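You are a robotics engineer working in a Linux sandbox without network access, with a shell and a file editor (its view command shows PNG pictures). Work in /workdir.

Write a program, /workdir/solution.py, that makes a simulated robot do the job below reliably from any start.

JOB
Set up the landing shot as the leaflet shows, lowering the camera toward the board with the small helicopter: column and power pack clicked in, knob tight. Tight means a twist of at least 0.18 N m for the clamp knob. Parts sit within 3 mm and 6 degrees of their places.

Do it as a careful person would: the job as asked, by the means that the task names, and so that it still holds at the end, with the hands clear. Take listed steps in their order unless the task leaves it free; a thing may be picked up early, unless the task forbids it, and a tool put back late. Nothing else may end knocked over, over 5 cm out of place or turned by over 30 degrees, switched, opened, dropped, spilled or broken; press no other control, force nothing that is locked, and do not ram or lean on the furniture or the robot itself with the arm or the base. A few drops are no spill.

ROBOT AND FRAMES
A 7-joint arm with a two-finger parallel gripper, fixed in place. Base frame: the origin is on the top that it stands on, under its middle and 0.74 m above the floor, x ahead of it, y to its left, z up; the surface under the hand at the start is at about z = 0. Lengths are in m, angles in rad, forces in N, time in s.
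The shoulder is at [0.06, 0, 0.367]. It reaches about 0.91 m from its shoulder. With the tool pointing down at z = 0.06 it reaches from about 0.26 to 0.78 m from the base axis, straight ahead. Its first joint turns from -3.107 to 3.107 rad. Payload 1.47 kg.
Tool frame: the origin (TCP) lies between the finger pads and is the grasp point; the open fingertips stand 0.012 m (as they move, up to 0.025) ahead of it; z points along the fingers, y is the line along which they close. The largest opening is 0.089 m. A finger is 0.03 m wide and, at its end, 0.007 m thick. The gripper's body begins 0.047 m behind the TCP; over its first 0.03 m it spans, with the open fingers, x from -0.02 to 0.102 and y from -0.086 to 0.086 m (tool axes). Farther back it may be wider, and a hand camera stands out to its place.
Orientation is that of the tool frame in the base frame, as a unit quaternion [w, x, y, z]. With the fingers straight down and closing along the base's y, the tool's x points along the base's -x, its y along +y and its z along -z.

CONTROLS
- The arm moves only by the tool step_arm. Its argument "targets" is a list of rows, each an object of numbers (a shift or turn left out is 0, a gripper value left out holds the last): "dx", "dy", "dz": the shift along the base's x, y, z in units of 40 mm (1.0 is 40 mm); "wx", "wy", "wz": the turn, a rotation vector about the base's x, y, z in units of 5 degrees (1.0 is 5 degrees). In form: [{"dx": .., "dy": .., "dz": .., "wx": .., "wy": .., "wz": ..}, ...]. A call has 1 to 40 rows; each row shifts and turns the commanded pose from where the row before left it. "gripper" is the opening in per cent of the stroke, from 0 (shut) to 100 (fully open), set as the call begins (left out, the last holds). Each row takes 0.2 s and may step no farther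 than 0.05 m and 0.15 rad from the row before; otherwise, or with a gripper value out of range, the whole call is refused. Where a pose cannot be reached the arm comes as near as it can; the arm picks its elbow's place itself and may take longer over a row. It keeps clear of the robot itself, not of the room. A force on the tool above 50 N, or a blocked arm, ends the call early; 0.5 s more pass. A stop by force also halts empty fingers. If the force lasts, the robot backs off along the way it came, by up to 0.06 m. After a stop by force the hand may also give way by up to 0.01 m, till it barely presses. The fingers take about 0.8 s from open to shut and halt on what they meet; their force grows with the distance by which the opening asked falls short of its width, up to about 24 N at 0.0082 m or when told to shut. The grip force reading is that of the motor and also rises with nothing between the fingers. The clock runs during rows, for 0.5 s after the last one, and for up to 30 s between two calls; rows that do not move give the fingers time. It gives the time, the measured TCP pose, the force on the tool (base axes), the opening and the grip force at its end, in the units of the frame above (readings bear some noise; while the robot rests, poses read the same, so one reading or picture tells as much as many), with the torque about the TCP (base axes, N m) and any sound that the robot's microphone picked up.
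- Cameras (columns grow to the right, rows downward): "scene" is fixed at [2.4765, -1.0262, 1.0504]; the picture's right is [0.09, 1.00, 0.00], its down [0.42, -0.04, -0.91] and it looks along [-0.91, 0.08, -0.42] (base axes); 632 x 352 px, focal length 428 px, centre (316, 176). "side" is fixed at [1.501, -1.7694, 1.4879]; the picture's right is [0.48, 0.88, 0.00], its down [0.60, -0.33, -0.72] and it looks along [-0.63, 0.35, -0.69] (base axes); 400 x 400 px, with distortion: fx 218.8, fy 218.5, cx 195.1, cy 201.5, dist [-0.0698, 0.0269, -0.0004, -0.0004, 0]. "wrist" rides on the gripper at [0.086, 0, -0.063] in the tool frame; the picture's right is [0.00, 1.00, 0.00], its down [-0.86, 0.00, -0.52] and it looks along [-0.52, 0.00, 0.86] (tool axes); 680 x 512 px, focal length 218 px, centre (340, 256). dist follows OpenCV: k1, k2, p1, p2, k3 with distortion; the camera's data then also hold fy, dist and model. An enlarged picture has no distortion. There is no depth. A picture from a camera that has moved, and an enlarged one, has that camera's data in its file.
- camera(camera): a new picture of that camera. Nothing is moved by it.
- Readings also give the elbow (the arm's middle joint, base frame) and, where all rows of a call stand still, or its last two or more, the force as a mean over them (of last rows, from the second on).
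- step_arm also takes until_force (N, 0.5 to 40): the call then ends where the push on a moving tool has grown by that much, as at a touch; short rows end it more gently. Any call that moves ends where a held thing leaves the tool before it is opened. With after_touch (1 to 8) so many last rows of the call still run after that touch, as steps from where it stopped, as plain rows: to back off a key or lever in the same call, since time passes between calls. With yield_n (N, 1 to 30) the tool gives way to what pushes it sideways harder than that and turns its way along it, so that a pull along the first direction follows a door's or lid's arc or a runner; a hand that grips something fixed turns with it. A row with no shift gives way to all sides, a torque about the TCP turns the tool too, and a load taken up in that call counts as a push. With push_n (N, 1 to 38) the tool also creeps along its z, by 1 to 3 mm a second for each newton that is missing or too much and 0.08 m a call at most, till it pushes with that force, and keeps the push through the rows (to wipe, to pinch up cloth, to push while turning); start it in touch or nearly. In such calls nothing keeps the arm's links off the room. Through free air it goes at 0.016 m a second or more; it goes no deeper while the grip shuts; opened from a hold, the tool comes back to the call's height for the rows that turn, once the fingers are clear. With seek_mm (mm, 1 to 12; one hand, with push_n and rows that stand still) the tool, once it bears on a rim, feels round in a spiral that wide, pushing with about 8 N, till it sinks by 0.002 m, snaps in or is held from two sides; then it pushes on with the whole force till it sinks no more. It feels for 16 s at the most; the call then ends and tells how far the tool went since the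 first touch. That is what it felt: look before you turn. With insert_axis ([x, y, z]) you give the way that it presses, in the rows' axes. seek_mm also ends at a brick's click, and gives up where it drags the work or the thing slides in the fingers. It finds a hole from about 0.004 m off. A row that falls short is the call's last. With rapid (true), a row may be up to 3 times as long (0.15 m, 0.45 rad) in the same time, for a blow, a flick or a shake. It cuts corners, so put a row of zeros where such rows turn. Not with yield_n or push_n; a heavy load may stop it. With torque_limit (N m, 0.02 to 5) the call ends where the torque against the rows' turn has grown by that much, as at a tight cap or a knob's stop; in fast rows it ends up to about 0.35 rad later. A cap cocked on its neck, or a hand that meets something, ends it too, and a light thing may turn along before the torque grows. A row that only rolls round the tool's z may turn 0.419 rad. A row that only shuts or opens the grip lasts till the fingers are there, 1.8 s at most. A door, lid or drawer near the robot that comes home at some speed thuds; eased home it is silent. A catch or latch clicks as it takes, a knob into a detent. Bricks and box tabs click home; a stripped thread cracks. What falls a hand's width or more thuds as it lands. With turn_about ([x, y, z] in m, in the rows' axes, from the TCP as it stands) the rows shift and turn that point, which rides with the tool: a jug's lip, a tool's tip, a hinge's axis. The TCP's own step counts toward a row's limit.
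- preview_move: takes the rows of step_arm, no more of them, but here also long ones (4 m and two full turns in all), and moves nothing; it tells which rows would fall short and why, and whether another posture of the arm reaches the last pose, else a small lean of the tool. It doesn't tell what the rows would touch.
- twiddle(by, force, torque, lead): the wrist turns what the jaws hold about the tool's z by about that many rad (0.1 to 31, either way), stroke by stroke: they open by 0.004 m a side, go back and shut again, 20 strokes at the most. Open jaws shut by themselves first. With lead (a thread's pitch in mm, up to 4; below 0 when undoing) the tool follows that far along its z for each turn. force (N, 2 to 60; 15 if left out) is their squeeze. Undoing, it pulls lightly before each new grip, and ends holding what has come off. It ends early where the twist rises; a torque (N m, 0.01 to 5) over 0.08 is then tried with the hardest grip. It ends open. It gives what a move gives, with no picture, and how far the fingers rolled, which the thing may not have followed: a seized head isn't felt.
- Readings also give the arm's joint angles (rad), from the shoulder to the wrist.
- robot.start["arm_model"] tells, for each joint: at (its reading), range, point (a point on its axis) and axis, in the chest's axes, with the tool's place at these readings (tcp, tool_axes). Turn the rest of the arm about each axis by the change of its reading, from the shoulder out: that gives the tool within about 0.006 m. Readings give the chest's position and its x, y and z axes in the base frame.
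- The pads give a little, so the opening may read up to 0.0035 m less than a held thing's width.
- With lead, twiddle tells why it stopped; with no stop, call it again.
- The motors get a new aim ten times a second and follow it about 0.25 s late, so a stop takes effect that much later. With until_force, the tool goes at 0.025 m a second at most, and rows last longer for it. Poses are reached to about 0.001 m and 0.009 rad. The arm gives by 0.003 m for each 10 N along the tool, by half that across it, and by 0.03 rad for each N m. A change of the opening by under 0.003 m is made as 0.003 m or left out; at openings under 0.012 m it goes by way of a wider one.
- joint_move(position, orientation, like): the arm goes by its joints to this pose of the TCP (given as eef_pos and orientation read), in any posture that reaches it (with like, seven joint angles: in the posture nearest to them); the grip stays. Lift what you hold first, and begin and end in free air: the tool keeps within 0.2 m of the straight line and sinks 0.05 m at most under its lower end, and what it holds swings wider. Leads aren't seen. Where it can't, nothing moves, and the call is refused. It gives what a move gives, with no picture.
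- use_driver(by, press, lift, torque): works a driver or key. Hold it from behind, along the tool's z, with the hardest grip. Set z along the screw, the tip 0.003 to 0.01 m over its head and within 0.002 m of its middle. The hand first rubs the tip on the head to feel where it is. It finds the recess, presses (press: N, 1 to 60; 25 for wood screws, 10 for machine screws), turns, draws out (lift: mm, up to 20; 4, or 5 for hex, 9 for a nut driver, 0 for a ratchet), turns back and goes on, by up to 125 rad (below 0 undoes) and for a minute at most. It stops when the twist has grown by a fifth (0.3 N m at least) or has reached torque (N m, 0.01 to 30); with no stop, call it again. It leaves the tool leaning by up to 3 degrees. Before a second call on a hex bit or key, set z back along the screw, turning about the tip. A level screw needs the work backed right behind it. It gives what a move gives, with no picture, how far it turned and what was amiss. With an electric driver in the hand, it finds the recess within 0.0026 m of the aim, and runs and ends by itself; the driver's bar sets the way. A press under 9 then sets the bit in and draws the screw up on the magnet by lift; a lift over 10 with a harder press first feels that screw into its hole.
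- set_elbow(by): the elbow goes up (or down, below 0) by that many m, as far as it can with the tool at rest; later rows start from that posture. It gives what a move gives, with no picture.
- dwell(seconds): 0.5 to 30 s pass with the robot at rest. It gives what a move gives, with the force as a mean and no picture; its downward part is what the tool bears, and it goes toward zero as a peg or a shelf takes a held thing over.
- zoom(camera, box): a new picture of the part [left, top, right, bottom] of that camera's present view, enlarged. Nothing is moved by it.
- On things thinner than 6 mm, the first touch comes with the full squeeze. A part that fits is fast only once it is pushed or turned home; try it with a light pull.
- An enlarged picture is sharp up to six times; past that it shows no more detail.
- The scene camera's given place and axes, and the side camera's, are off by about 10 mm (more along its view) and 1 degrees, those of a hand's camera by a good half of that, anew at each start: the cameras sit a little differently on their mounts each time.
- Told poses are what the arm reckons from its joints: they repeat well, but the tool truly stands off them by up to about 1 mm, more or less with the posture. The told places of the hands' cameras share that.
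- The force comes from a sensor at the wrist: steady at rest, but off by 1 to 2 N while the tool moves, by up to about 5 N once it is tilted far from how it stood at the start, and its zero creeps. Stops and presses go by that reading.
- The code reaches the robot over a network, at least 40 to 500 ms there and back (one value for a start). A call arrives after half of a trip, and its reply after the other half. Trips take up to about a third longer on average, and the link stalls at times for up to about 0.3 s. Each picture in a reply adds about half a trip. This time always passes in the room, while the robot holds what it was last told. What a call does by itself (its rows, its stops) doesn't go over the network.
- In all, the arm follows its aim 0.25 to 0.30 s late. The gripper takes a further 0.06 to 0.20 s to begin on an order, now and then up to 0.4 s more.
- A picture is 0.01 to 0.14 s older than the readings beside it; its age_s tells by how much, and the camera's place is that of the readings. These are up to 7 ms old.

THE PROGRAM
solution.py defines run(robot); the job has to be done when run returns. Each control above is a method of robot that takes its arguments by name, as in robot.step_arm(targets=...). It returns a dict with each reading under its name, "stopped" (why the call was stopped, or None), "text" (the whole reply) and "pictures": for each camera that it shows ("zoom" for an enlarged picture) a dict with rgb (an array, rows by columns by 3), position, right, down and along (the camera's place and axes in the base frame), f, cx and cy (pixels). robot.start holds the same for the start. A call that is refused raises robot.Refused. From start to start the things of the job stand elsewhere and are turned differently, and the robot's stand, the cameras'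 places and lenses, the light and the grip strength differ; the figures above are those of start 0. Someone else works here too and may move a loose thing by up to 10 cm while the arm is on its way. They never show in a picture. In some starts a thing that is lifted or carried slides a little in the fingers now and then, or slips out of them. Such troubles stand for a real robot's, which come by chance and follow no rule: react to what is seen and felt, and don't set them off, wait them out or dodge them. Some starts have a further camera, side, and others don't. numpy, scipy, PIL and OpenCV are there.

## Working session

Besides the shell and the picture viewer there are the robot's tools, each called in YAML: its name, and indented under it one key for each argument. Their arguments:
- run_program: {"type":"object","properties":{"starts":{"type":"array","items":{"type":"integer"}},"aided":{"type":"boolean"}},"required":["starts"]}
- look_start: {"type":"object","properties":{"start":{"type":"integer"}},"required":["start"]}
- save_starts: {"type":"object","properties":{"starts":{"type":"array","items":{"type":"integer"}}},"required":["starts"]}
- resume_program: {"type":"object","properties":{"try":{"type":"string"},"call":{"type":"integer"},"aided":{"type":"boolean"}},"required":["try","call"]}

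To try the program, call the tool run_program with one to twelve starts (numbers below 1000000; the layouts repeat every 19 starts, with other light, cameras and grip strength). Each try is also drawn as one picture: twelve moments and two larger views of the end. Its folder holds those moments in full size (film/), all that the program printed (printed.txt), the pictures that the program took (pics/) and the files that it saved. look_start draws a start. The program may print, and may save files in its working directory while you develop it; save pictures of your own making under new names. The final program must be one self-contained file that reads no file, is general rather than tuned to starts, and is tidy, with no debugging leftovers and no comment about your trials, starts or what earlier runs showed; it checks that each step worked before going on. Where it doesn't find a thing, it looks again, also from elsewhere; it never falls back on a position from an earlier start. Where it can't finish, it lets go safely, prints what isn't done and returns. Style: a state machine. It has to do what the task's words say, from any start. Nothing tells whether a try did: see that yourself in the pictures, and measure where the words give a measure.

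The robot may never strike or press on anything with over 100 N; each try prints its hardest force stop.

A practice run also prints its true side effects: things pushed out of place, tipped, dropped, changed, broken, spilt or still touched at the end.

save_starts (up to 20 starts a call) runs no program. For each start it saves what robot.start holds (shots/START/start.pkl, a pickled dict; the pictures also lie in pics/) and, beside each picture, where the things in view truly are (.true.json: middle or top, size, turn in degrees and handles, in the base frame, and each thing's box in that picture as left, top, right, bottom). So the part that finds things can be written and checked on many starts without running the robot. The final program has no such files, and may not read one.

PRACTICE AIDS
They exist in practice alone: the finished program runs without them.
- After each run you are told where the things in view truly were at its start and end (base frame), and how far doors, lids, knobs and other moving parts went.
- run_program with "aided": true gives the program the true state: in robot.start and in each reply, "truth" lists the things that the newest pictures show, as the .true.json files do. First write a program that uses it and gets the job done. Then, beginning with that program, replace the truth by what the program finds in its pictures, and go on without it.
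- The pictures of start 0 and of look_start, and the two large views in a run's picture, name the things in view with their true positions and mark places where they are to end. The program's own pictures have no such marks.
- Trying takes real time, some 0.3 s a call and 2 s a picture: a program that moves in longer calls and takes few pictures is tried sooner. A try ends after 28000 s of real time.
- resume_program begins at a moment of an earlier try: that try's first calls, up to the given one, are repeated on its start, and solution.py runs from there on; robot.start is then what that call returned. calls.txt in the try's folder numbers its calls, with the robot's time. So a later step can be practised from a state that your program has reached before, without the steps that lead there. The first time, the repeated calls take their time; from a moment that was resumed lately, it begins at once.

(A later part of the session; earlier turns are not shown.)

```bash
cd /workdir; ls; wc -l src/*.py; cat src/90_job.py
```

```text
dev
pics
runs
shots
solution.py
src
start0
    83 src/00_head.py
   165 src/10_shapes.py
   199 src/20_parts.py
   177 src/30_vision.py
   154 src/40_detect.py
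   314 src/50_motion.py
   209 src/55_grasp.py
   193 src/60_pilot.py
   123 src/70_spotter.py
   358 src/90_job.py
  1975 total


# ----------------------------------------------------------------- the job
LOOKOUTS = [(0.25, -0.1), (0, -0.25), (-0.25, -0.1), (0, 0), (0.33, 0.1), (-0.33, 0.1), (0.3, -0.3), (-0.3, -0.3)]
SEARCH_HEIGHT = 0.18
HOVER = 0.008
SEATED = 0.003
PROUD = {COLUMN: 0.001, KNOB: 0.007, PACK: 0.0035}  # how high these rest till they are made fast
KNOB_TORQUE = 0.26
PUSHES = (8, 11, 14, 17, 20, 23, 26, 29, 32, 36)
SHIFT_TOLERANCE, TURN_TOLERANCE = 0.003, np.radians(6)
MOST_ATTEMPTS, MOST_TRIES, MOST_TROUBLES = 3, 12, 30


class Job:
    """The state machine: each state does one step, checks it and gives the next state."""

    def __init__(self, robot):
        self.robot, self.scene = robot, Scene()
        self.pilot = Pilot(robot, self.scene)
        self.arm, self.spotter = self.pilot.arm, Spotter(self.pilot)
        self.grasps = {part: Grasps(part, self.pilot.planner) for part in PARTS}
        self.done, self.tries, self.attempts, self.troubles, self.clicks = [], collections.Counter(), 0, 0, 0
        self.part = self.grasp = self.width = self.stage = self.goal = None

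    def run(self, state):
        while state is not None:
            try:
                state = state()
            except Trouble as trouble:
                print(f'{state.__name__}: {trouble}')
                self.troubles += 1
                state = (None if state == self.give_up else
                         self.recover if self.troubles < MOST_TROUBLES else self.give_up)
        missing = [part.name for part in PARTS if part not in self.done]
        print('Not done: ' + ', '.join(missing) if missing else 'The landing shot is set up.')

    # Getting to know the table
    def find_board(self):
        arm, tried = self.arm, []
        view = arm.look()
        for way in (0, 0.8, -0.8, 1.6, -1.6, 0.4, -0.4, None):
            spot, self.scene.board = find_board(view)
            if self.scene.board is not None:
                self.scene.floor = SEARCH_HEIGHT
                return self.calibrate
            if way is not None:
                self.pilot.face(apply(flat(0, 0, way), (0.48, 0, 0)) if spot is None else spot, 0.45, 0.3, tried[-2:])
                tried.append(arm.pose)
                view = arm.look()
        raise Trouble('the board does not show')

    def calibrate(self):
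        arm, scene, tried, views, seen = self.arm, self.scene, [], [], []
        for _ in range(10):
            self.pilot.face(scene.board[:3, 3], 0.3, 0.45, tried[-4:])
            tried.append(arm.pose)
            view = arm.look(apply(scene.board, BOARD.v), 0.03)
            T = place_board(view, scene.board[:3, 3] * (1, 1, 0))
            if T is not None:
                views.append(view)
                seen.append(fit(BOARD, T, [view], np.array([0.02] * 3 + [0.03] * 3), 0.003)[0])
            if len(views) >= 5:
                mount, board, miss = calibrate(views[-5:], seen[-5:], scene.board)
                if miss < 0.0015:
                    arm.mount, scene.board = mount, board
                    return self.find_leaflet
        raise Trouble('the views of the board disagree')

    def find_leaflet(self):
        scene, tried = self.scene, []
        for _ in range(4):
            self.pilot.face(apply(scene.board, (0, 0.2, 0.12)), 0.36, 0.8, tried)
            tried.append(self.arm.pose)
            scene.leaflet = place_leaflet(self.arm.look(), scene.board)
            if scene.leaflet is not None:
                break
        return self.survey

    def survey(self):
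        """Look over the table till every part is found, first where the lost ones were last."""
        scene, tried = self.scene, {}
        scene.floor = SEARCH_HEIGHT
        lost = [part for part in scene.missing() if part in scene.lost_at]
        places = [scene.lost_at[part] * (1, 1, 0) for part in lost]
        places += [apply(scene.board, (*lookout, 0)) for lookout in LOOKOUTS]
        for thorough, (k, place) in itertools.product((False, True), enumerate(places)):
            if scene.missing():
                try:
                    self.pilot.face(place, 0.42, 0.2 + 0.3 * thorough, tried.get(k, ()))
                except Trouble:
                    continue
                tried[k] = [self.arm.pose]
                self.spotter.scan(thorough)
                if k < len(lost) and lost[k] in scene.missing():
                    self.spotter.identify([lost[k]], scene.ground_under(place), thorough)
                self.spotter.examine()
        part = self.next_part()
        if part in scene.missing():
            print(f'The {part.name} does not show.')
            self.tries[part] += 4
            return self.survey if self.tries[part] <= MOST_TRIES else self.give_up
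        scene.floor = CARRY_HEIGHT
        return self.choose

    def next_part(self):
        return next((part for part in PARTS if part not in self.done), None)

    # Fetching a part
    def choose(self):
        """Plan how to take the next part."""
        scene, self.grasp = self.scene, None
        self.spotter.examine()
        self.done = [part for part in self.done if part in scene.parts]
        self.part = part = self.next_part()
        if part is None:
            return self.inspect
        if part not in scene.parts:
            return self.survey
        if part not in SCENERY and not self.tries[part]:
            self.part = part = next(filter(self.is_hemmed_in, PARTS[PARTS.index(part) + 1:]), part)
        self.tries[part] += 1
        if self.tries[part] > MOST_TRIES:
            return self.give_up
        self.grasp, twin, self.stage = self.grasps[part].plan(scene, part is not self.next_part())
        scene.parts[part], self.width = scene.parts[part] @ twin, self.grasps[part].widths[self.grasp]
        return self.approach

    def is_hemmed_in(self, part):
        """Whether a later part should be moved now, as the rig would be in the way of getting it."""
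        scene, cost = self.scene, self.grasps[part].least_cost
        return part in scene.parts and self.tries[part] < 4 and cost(scene.at_turn_of(part)) > cost(scene) + 1

    def grasp_pose(self):
        return self.scene.parts[self.part] @ self.grasps[self.part].poses[self.grasp]

    def has_moved(self, planned):
        """Look at the part again; tells whether it is gone, or too far from where the plan had it."""
        part, scene = self.part, self.scene
        if part in scene.parts:
            self.spotter.relocate(part, [self.arm.look(apply(scene.parts[part], part.shape.v), 0.02)])
        if part not in scene.parts or part in scene.unsure:
            return True
        tool = self.grasp_pose()
        return (norm(tool[:3, 3] - planned[:3, 3]) > 0.012 or norm(rotation_between(tool, planned)) > 0.2
                or hand_gaps(tool[None], self.width, LEAST_SLACK, scene.boxes(part))[0] < -0.001)

    def approach(self):
        """Go over the part and see that it and its neighbours are still there."""
        part, scene, tool = self.part, self.scene, self.grasp_pose()
        q, cost = self.grasps[part].postures(tool[None], scene.boxes(part), 0.06, near=self.arm.q)
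        if np.isinf(cost[0]):
            raise Trouble(f'the {part.name} is out of reach')
        height = max(CARRY_HEIGHT, apply(scene.parts[part], part.shape.v)[:, 2].max() + 0.012)
        self.arm.set_opening(self.width + 0.022)
        self.pilot.travel(over(tool @ BACK_OFF, self.pilot.load(), 0, height), q[0])
        self.spotter.scan()
        return self.choose if self.has_moved(tool) else self.pick

    def pick(self):
        """Slide in round the part, grip it and lift it."""
        arm, pilot, part, tool = self.arm, self.pilot, self.part, self.grasp_pose()
        arm.set_opening(widest_opening(tool, self.width, self.scene.boxes(part)))
        arm.go_to(tool @ BACK_OFF)
        if self.has_moved(tool):
            pilot.rise()
            return self.choose
        tool = self.grasp_pose()
        if not arm.can_move_to(tool):
            raise Trouble(f'the {part.name} is out of reach')
        arm.go_to(tool @ BACK_OFF)
        pilot.slide_to(tool)
        pilot.take(part, self.width, np.isinf(self.grasps[part].aside[self.grasp]))
        pilot.rise(0.03)
        self.attempts = 0
        return self.carry

    # Putting it in its place
    def carry(self):
        """Bring the part over its home, or over a place on the table where it can be taken anew."""
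        pilot, part, scene = self.pilot, self.part, self.scene
        self.spotter.measure_held(self.look_at_held())
        hold, self.attempts = self.grasps[part].only(inv(pilot.in_hand), self.width), self.attempts + 1
        for at_home, goals in self.destinations():
            rise = (part.depth if at_home else 0.03) + 0.03
            cost = hold.rate(goals, scene.boxes(), rise)[0]
            if not at_home:
                cost[clearance(carried(goals, part.spheres), scene.boxes()) < 0.008] = np.inf
            if np.isfinite(cost).any():
                goals = goals[cost < cost.min() + 0.3]
                q, cost = hold.postures(goals @ hold.poses[0], scene.boxes(), rise, -1, self.arm.q)
                if np.isfinite(cost).any():
                    self.goal = goals[cost.argmin()]
                    pilot.travel(over(self.goal @ hold.poses[0], pilot.load(), rise), q[cost.argmin()])
                    return self.align if at_home else self.set_down
        raise Trouble(f'there is no place for the {part.name} as it is held')

    def destinations(self):
        """Sets of poses for the held part, the most wanted first, and whether they are its home."""
        part, scene = self.part, self.scene
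        if self.stage is not None:
            yield False, self.stage[None]
        elif part is self.next_part() and self.attempts <= MOST_ATTEMPTS:
            yield True, scene.home(part) @ part.twins
        spots = scene.free_spots(part, self.arm.pose[:3, 3] * (1, 1, 0))
        for gap, stance in itertools.product((0, 0.004, 0.008), part.stances if spots else ()):
            yield False, np.array([flat(*spot[:2], yaw, gap) @ stance @ twin for spot in spots
                                   for yaw in np.arange(12) * np.pi / 6 for twin in part.twins])

    def look_at_held(self, *more):
        return self.arm.look(np.vstack([apply(self.arm.pose @ self.pilot.in_hand, self.part.shape.v), *more]))

    def set_down(self):
        """Stand the part on the table."""
        pilot = self.pilot
        self.spotter.measure_held(self.look_at_held())
        tool = self.goal @ inv(pilot.in_hand)
        self.arm.go_to(shift(0, 0, 0.03) @ tool)
        if pilot.lower(tool[2, 3], 3) > 0.012:
            self.stage = None
            raise Trouble(f'something is under the {self.part.name}')
        pilot.release(shift(0, 0, -apply(self.goal, self.part.hull)[:, 2].min()) @ self.goal)
        self.scene.unsure.add(self.part)
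        return self.choose

    def align(self):
        """Hover over the seat, and line the part up with it by pictures that show both."""
        arm, pilot, part = self.arm, self.pilot, self.part
        for _ in range(4):
            view = self.look_at_held(apply(self.goal, circle(0.03, part.depth, n=8)))
            self.spotter.measure_held(view)
            seat = self.spotter.measure_seat(part, view, [(part.shape, arm.pose @ pilot.in_hand)])
            self.goal = self.goal if seat is None else part.turned_like(seat, self.goal)
            tool = self.goal @ inv(pilot.in_hand)
            if hand_gaps(tool[None], self.width, LEAST_SLACK, self.scene.boxes())[0] < -0.001:
                raise Trouble(f'the {part.name} has slid in the fingers')
            tool[2, 3] += part.depth + HOVER
            near = norm(tool[:3, 3] - arm.aim[:3, 3]) < 0.002 and norm(rotation_between(tool, arm.aim)) < 0.03
            arm.go_to(tool, 0.008)
            if near:
                return self.seat
        raise Trouble(f'the {part.name} does not hold still')

    def seat(self):
        """Feel the part down into its seat, and round for the hole if it bears on the rim."""
        arm, pilot, part = self.arm, self.pilot, self.part
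        level = (self.goal @ inv(pilot.in_hand))[2, 3] + PROUD.get(part, 0)
        self.clicks = arm.clicks
        left = pilot.lower(level, 3 if part in SCENERY else 5)
        if part is PACK or left > SEATED and part not in SCENERY:
            arm.step([{}] * 3, push_n=8, seek_mm=3, insert_axis=[0, 0, -1])
            left = arm.pose[2, 3] - level
        if left > SEATED + 0.002 * (part in SCENERY) or not pilot.is_holding():
            raise Trouble(f'the {part.name} does not go down')
        return self.tighten if part is KNOB else self.release

    def tighten(self):
        """Screw the knob down till it is tight."""
        arm = self.arm
        for _ in range(5):
            arm.read(arm.call('twiddle', by=20, force=15, torque=KNOB_TORQUE, lead=1.25))
            if arm.stopped:
                break
        tight = 'rose to the torque' in str(arm.stopped)
        self.pilot.release(self.goal)
        if not tight:
            raise Trouble('the knob does not get tight')
        return self.check

    def release(self):
        self.pilot.release(self.goal)
        return self.press if self.part in (COLUMN, PACK) and self.arm.clicks == self.clicks else self.check

    def press(self):
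        """Press the part home with the shut fingertips till it snaps in."""
        arm, pilot, part, scene = self.arm, self.pilot, self.part, self.scene
        top = apply(self.goal, (0, 0, part.shape.v[:, 2].max() + fingertip(0)))
        tools = np.array([frame(self.goal[:3, :3] @ turn(0, 0, yaw) @ turn(0, np.pi, 0), top)
                          for yaw in np.arange(8) * np.pi / 4])
        q, cost = self.grasps[part].postures(tools, scene.boxes(), 0, near=arm.q)
        gap = clearance(carried(tools, hand_spheres(0)[PAD_SPHERES:]), scene.boxes(part))
        cost += np.where(gap > 0.004, 2 * np.maximum(0, 1 - gap / 0.03), np.inf)
        if np.isinf(cost.min()):
            raise Trouble(f'the top of the {part.name} is out of reach')
        tool = tools[cost.argmin()]
        pilot.travel(tool @ BACK_OFF, q[cost.argmin()])
        arm.set_opening(0)
        arm.go_to(shift(0, 0, 0.012) @ tool)
        if abs(pilot.lower(tool[2, 3] + PROUD[part], 4)) < 0.005:
            for force in PUSHES:
                if arm.clicks == self.clicks and norm((arm.pose - tool)[:2, 3]) < 0.0055:
                    arm.step([{}] * 8, push_n=force)
        arm.go_to(tool @ BACK_OFF, 0.008)
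        if arm.clicks == self.clicks:
            raise Trouble(f'the {part.name} did not snap in')
        return self.check

    # Checking
    def is_home(self, part, share):
        """Whether a part was seen at its home: within this share of the tolerances where it is free to stray."""
        scene = self.scene
        if part not in scene.parts or part.bearer not in (None, *scene.parts):
            return False
        T, home = scene.parts[part], scene.home(part)
        shifted = norm(T[:3, 3] - home[:3, 3]) / SHIFT_TOLERANCE
        turned_off = norm(rotation_between(T, home)) / TURN_TOLERANCE
        if part in SCENERY:
            return max(shifted, turned_off) < share
        return part in scene.fast or shifted < 1.5 and turned_off < (share if part is CAMERA else 1.5)

    def check(self):
        """See that the part sits as it should, and well within the tolerances."""
        part, scene = self.part, self.scene
        parts = [BRACKET, KNOB] if part is KNOB else [part]
        if part in PROUD:
            scene.fast.update(parts)
        self.spotter.measure_placed(parts, apply(self.goal, part.shape.middle), 0.2, 2)
        if self.is_home(part, 0.6 if self.tries[part] < 6 else 0.9):
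            self.done.append(part)
        return self.choose

    def inspect(self):
        """With the hand clear, see that nothing has been disturbed."""
        self.spotter.measure_placed(PARTS, apply(self.scene.board, (0, -0.02, 0.1)), 0.32, 3)
        self.done = [part for part in PARTS if part not in SCENERY or self.is_home(part, 1)]
        return self.choose if len(self.done) < len(PARTS) else None

    # Trouble
    def recover(self):
        """Get clear of things, then go on with what the hand holds, or look again."""
        arm, pilot, scene, part = self.arm, self.pilot, self.scene, self.part
        arm.rest()
        if scene.board is None or arm.mount is CAMERA_IN_TOOL:
            return self.find_board
        if pilot.is_holding():
            pilot.lift_out()
            return self.carry
        if pilot.held is not None:
            scene.lost_at[part], pilot.held = apply(arm.pose @ pilot.in_hand, part.balance), None
        elif part in scene.parts and part not in scene.fast and part not in self.done:
            scene.unsure.add(part)
            if self.grasp is not None:
                self.grasps[part].shunned.append(self.grasp_pose())
        pilot.back_out()
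        return self.survey

    def give_up(self):
        """Lower what the hand holds till it rests, and leave it."""
        arm, pilot = self.arm, self.pilot
        if pilot.is_holding():
            pilot.lower(arm.aim[2, 3] - lowest(arm.aim @ pilot.in_hand, self.part.spheres), 3)
            pilot.release(arm.pose @ pilot.in_hand)
        pilot.back_out()


def run(robot):
    job = Job(robot)
    job.run(job.find_board)
```

```bash
cd /workdir; ls runs/037_start129 | head -100; grep -nE "placed camera|placed power|seat |seek_mm|== " runs/037_start129/trace.txt | cut -c1-260 | tail -50
```

```text
calls.txt
film
film.png
pics
printed.txt
s000_find_board_.pk
s001_calibrate_.pk
s011_find_leaflet_.pk
s013_survey_.pk
s027_approach_black-boulder.pk
s027_choose_.pk
s032_pick_black-boulder.pk
s039_carry_black-boulder.pk
s043_align_black-boulder.pk
s047_seat_black-boulder.pk
s048_release_black-boulder.pk
s050_check_black-boulder.pk
s054_approach_white-boulder.pk
s054_choose_black-boulder.pk
s058_pick_white-boulder.pk
s066_carry_white-boulder.pk
s069_align_white-boulder.pk
s073_seat_white-boulder.pk
s074_release_white-boulder.pk
s076_check_white-boulder.pk
s080_approach_helicopter.pk
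s080_choose_white-boulder.pk
s086_pick_helicopter.pk
s093_carry_helicopter.pk
s099_align_helicopter.pk
s103_seat_helicopter.pk
s104_release_helicopter.pk
s106_check_helicopter.pk
s110_approach_column.pk
s110_choose_helicopter.pk
s115_pick_column.pk
s122_carry_column.pk
s127_align_column.pk
s131_seat_column.pk
s132_release_column.pk
s134_press_column.pk
s145_check_column.pk
s150_approach_bracket.pk
s150_choose_column.pk
s155_pick_bracket.pk
s162_carry_bracket.pk
s165_align_bracket.pk
s169_seat_bracket.pk
s170_release_bracket.pk
s172_check_bracket.pk
s176_approach_knob.pk
s176_choose_bracket.pk
s182_pick_knob.pk
s190_carry_knob.pk
s194_align_knob.pk
s198_seat_knob.pk
s200_tighten_knob.pk
s205_check_knob.pk
s211_approach_lamp.pk
s211_choose_knob.pk
s215_pick_lamp.pk
s222_carry_lamp.pk
s225_align_lamp.pk
s229_seat_lamp.pk
s230_release_lamp.pk
s232_check_lamp.pk
s236_approach_camera.pk
s236_choose_lamp.pk
s241_pick_camera.pk
s248_carry_camera.pk
s251_align_camera.pk
s255_seat_camera.pk
s257_release_camera.pk
s259_check_camera.pk
s264_approach_power-pack.pk
s264_choose_camera.pk
s268_pick_power-pack.pk
s275_carry_power-pack.pk
s279_set_down_power-pack.pk
s285_choose_power-pack.pk
s292_approach_power-pack.pk
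s296_pick_power-pack.pk
s303_carry_power-pack.pk
s307_align_power-pack.pk
s311_seat_power-pack.pk
s313_release_power-pack.pk
s315_press_power-pack.pk
s322_check_power-pack.pk
s326_choose_power-pack.pk
s326_inspect_.pk
solution.py
trace.txt
v001_find_board_.pkl
v002_calibrate_.pkl
v003_calibrate_.pkl
v004_calibrate_.pkl
v005_calibrate_.pkl
v006_calibrate_.pkl
v007_find_leaflet_.pkl
v008_survey_.pkl
358:== approach_power-pack t 561.5 call 264 cpu 64
362:== pick_power-pack t 567.6 call 268 cpu 64
369:== carry_power-pack t 577.4 call 275 cpu 64
374:== set_down_power-pack t 583.8 call 279 cpu 64
382:== choose_power-pack t 593.9 call 285 cpu 65
388:== approach_power-pack t 602.8 call 292 cpu 71
392:== pick_power-pack t 613.9 call 296 cpu 71
399:== carry_power-pack t 622.8 call 303 cpu 71
404:== align_power-pack t 627.4 call 307 cpu 72
406:  seat v099_align_power-pack sup 0.63 change [-1.1  1.4 -0.7] -0.2
409:  seat v100_align_power-pack sup 0.72 change [-1.3  1.3 -0.5] -0.3
411:== seat_power-pack t 629.7 call 311 cpu 72
414:   #313 step_arm 3 [0 0 0] {'push_n': 8, 'seek_mm': 3, 'insert_axis': [0, 0, -1]} -> [420.7 266.4 265.7] F [-0.5 -1.5  7.2] T [ 60. -20. -80.] w 19.9 the tool went since the first touch: [0.0007, 0.0, -0.0028]
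415:== release_power-pack t 649.4 call 313 cpu 72
418:== press_power-pack t 652.9 call 315 cpu 72
427:== check_power-pack t 664.4 call 322 cpu 72
429:  seat v101_check_power-pack sup 0.69 change [ 0.5  2.1 -0.4] 3.4
431:  seat v102_check_power-pack sup 0.69 change [ 0.3  1.6 -0.2] 3.5
432:  placed power pack 0.94 off [ 0.1 -0.4 -0.5] [-0.3 -0.5  2.4] err [-0.3 -1.3  1.1] 179.5 tilt 1
433:== choose_power-pack t 670.7 call 326 cpu 72
434:== inspect_ t 670.7 call 326 cpu 72
437:  seat v103_inspect_ sup 0.78 change [-0.  -1.  -0.4] 0.1
438:  seat v104_inspect_ sup 0.78 change [-1.3 -0.1 -1.2] 0.3
439:  seat v105_inspect_ sup 0.75 change [-0.9 -0.9 -0.7] 0.3
440:  seat v106_inspect_ sup 0.82 change [-1.3 -1.  -0.8] 0.2
441:  seat v107_inspect_ sup 0.6 change [-0.8 -1.5 -0. ] 0.1
442:  seat v108_inspect_ sup 0.61 change [-0.3 -2.  -0.5] 0.8
443:  seat v109_inspect_ sup 0.71 change [-0.4 -0.7 -0.2] 0.4
444:  seat v110_inspect_ sup 0.76 change [ 0.4 -0.4 -0.1] 0.0
445:  seat v111_inspect_ sup 0.58 change [ 0.7  0.2 -0.5] 3.3
449:  seat v112_inspect_ sup 0.81 change [-0.3  1.  -0.1] -0.1
450:  seat v113_inspect_ sup 0.85 change [-0.5  1.1  0.1] -0.0
451:  seat v114_inspect_ sup 0.81 change [-0.6  1.  -0.3] -0.0
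452:  seat v115_inspect_ sup 0.83 change [-0.6  1.1  0.1] -0.1
453:  seat v116_inspect_ sup 0.77 change [-0.8  0.8 -0.1] 0.1
454:  seat v117_inspect_ sup 0.75 change [-0.8  1.  -0.3] -0.0
455:  seat v118_inspect_ sup 0.77 change [-0.3  0.3 -0.1] 0.4
456:  seat v119_inspect_ sup 0.74 change [-0.6  1.5 -0.2] 0.0
457:  seat v120_inspect_ sup 0.62 change [-0.   2.1 -0.4] 3.5
459:  seat v121_inspect_ sup 0.84 change [ 0.1  0.7 -0.4] -0.0
460:  seat v122_inspect_ sup 0.75 change [-0.2  0.7 -0.3] -0.0
461:  seat v123_inspect_ sup 0.76 change [-0.3  0.7 -0.5] -0.0
462:  seat v124_inspect_ sup 0.81 change [-0.1  0.7 -0.2] -0.1
463:  seat v125_inspect_ sup 0.73 change [-0.1  0.6  0. ] -0.2
464:  seat v126_inspect_ sup 0.81 change [-0.3  0.7 -0.3] -0.0
465:  seat v127_inspect_ sup 0.78 change [-0.4  0.2 -0.2] -0.2
466:  seat v128_inspect_ sup 0.75 change [-0.1  1.5 -0.1] 0.0
467:  seat v129_inspect_ sup 0.6 change [ 0.7  1.5 -0.3] 2.9
475:  placed camera 0.59 off [ 0.7 -1.1  0.6] [-0.5 -0.2  6.9] err [ 0.4 -0.8  0.3] 179.7 tilt 0
476:  placed power pack 0.68 off [-0.5 -0.2 -0.2] [ 1.  -0.7 -0.7] err [-0.3 -1.   1.1] 179.9 tilt 1
```

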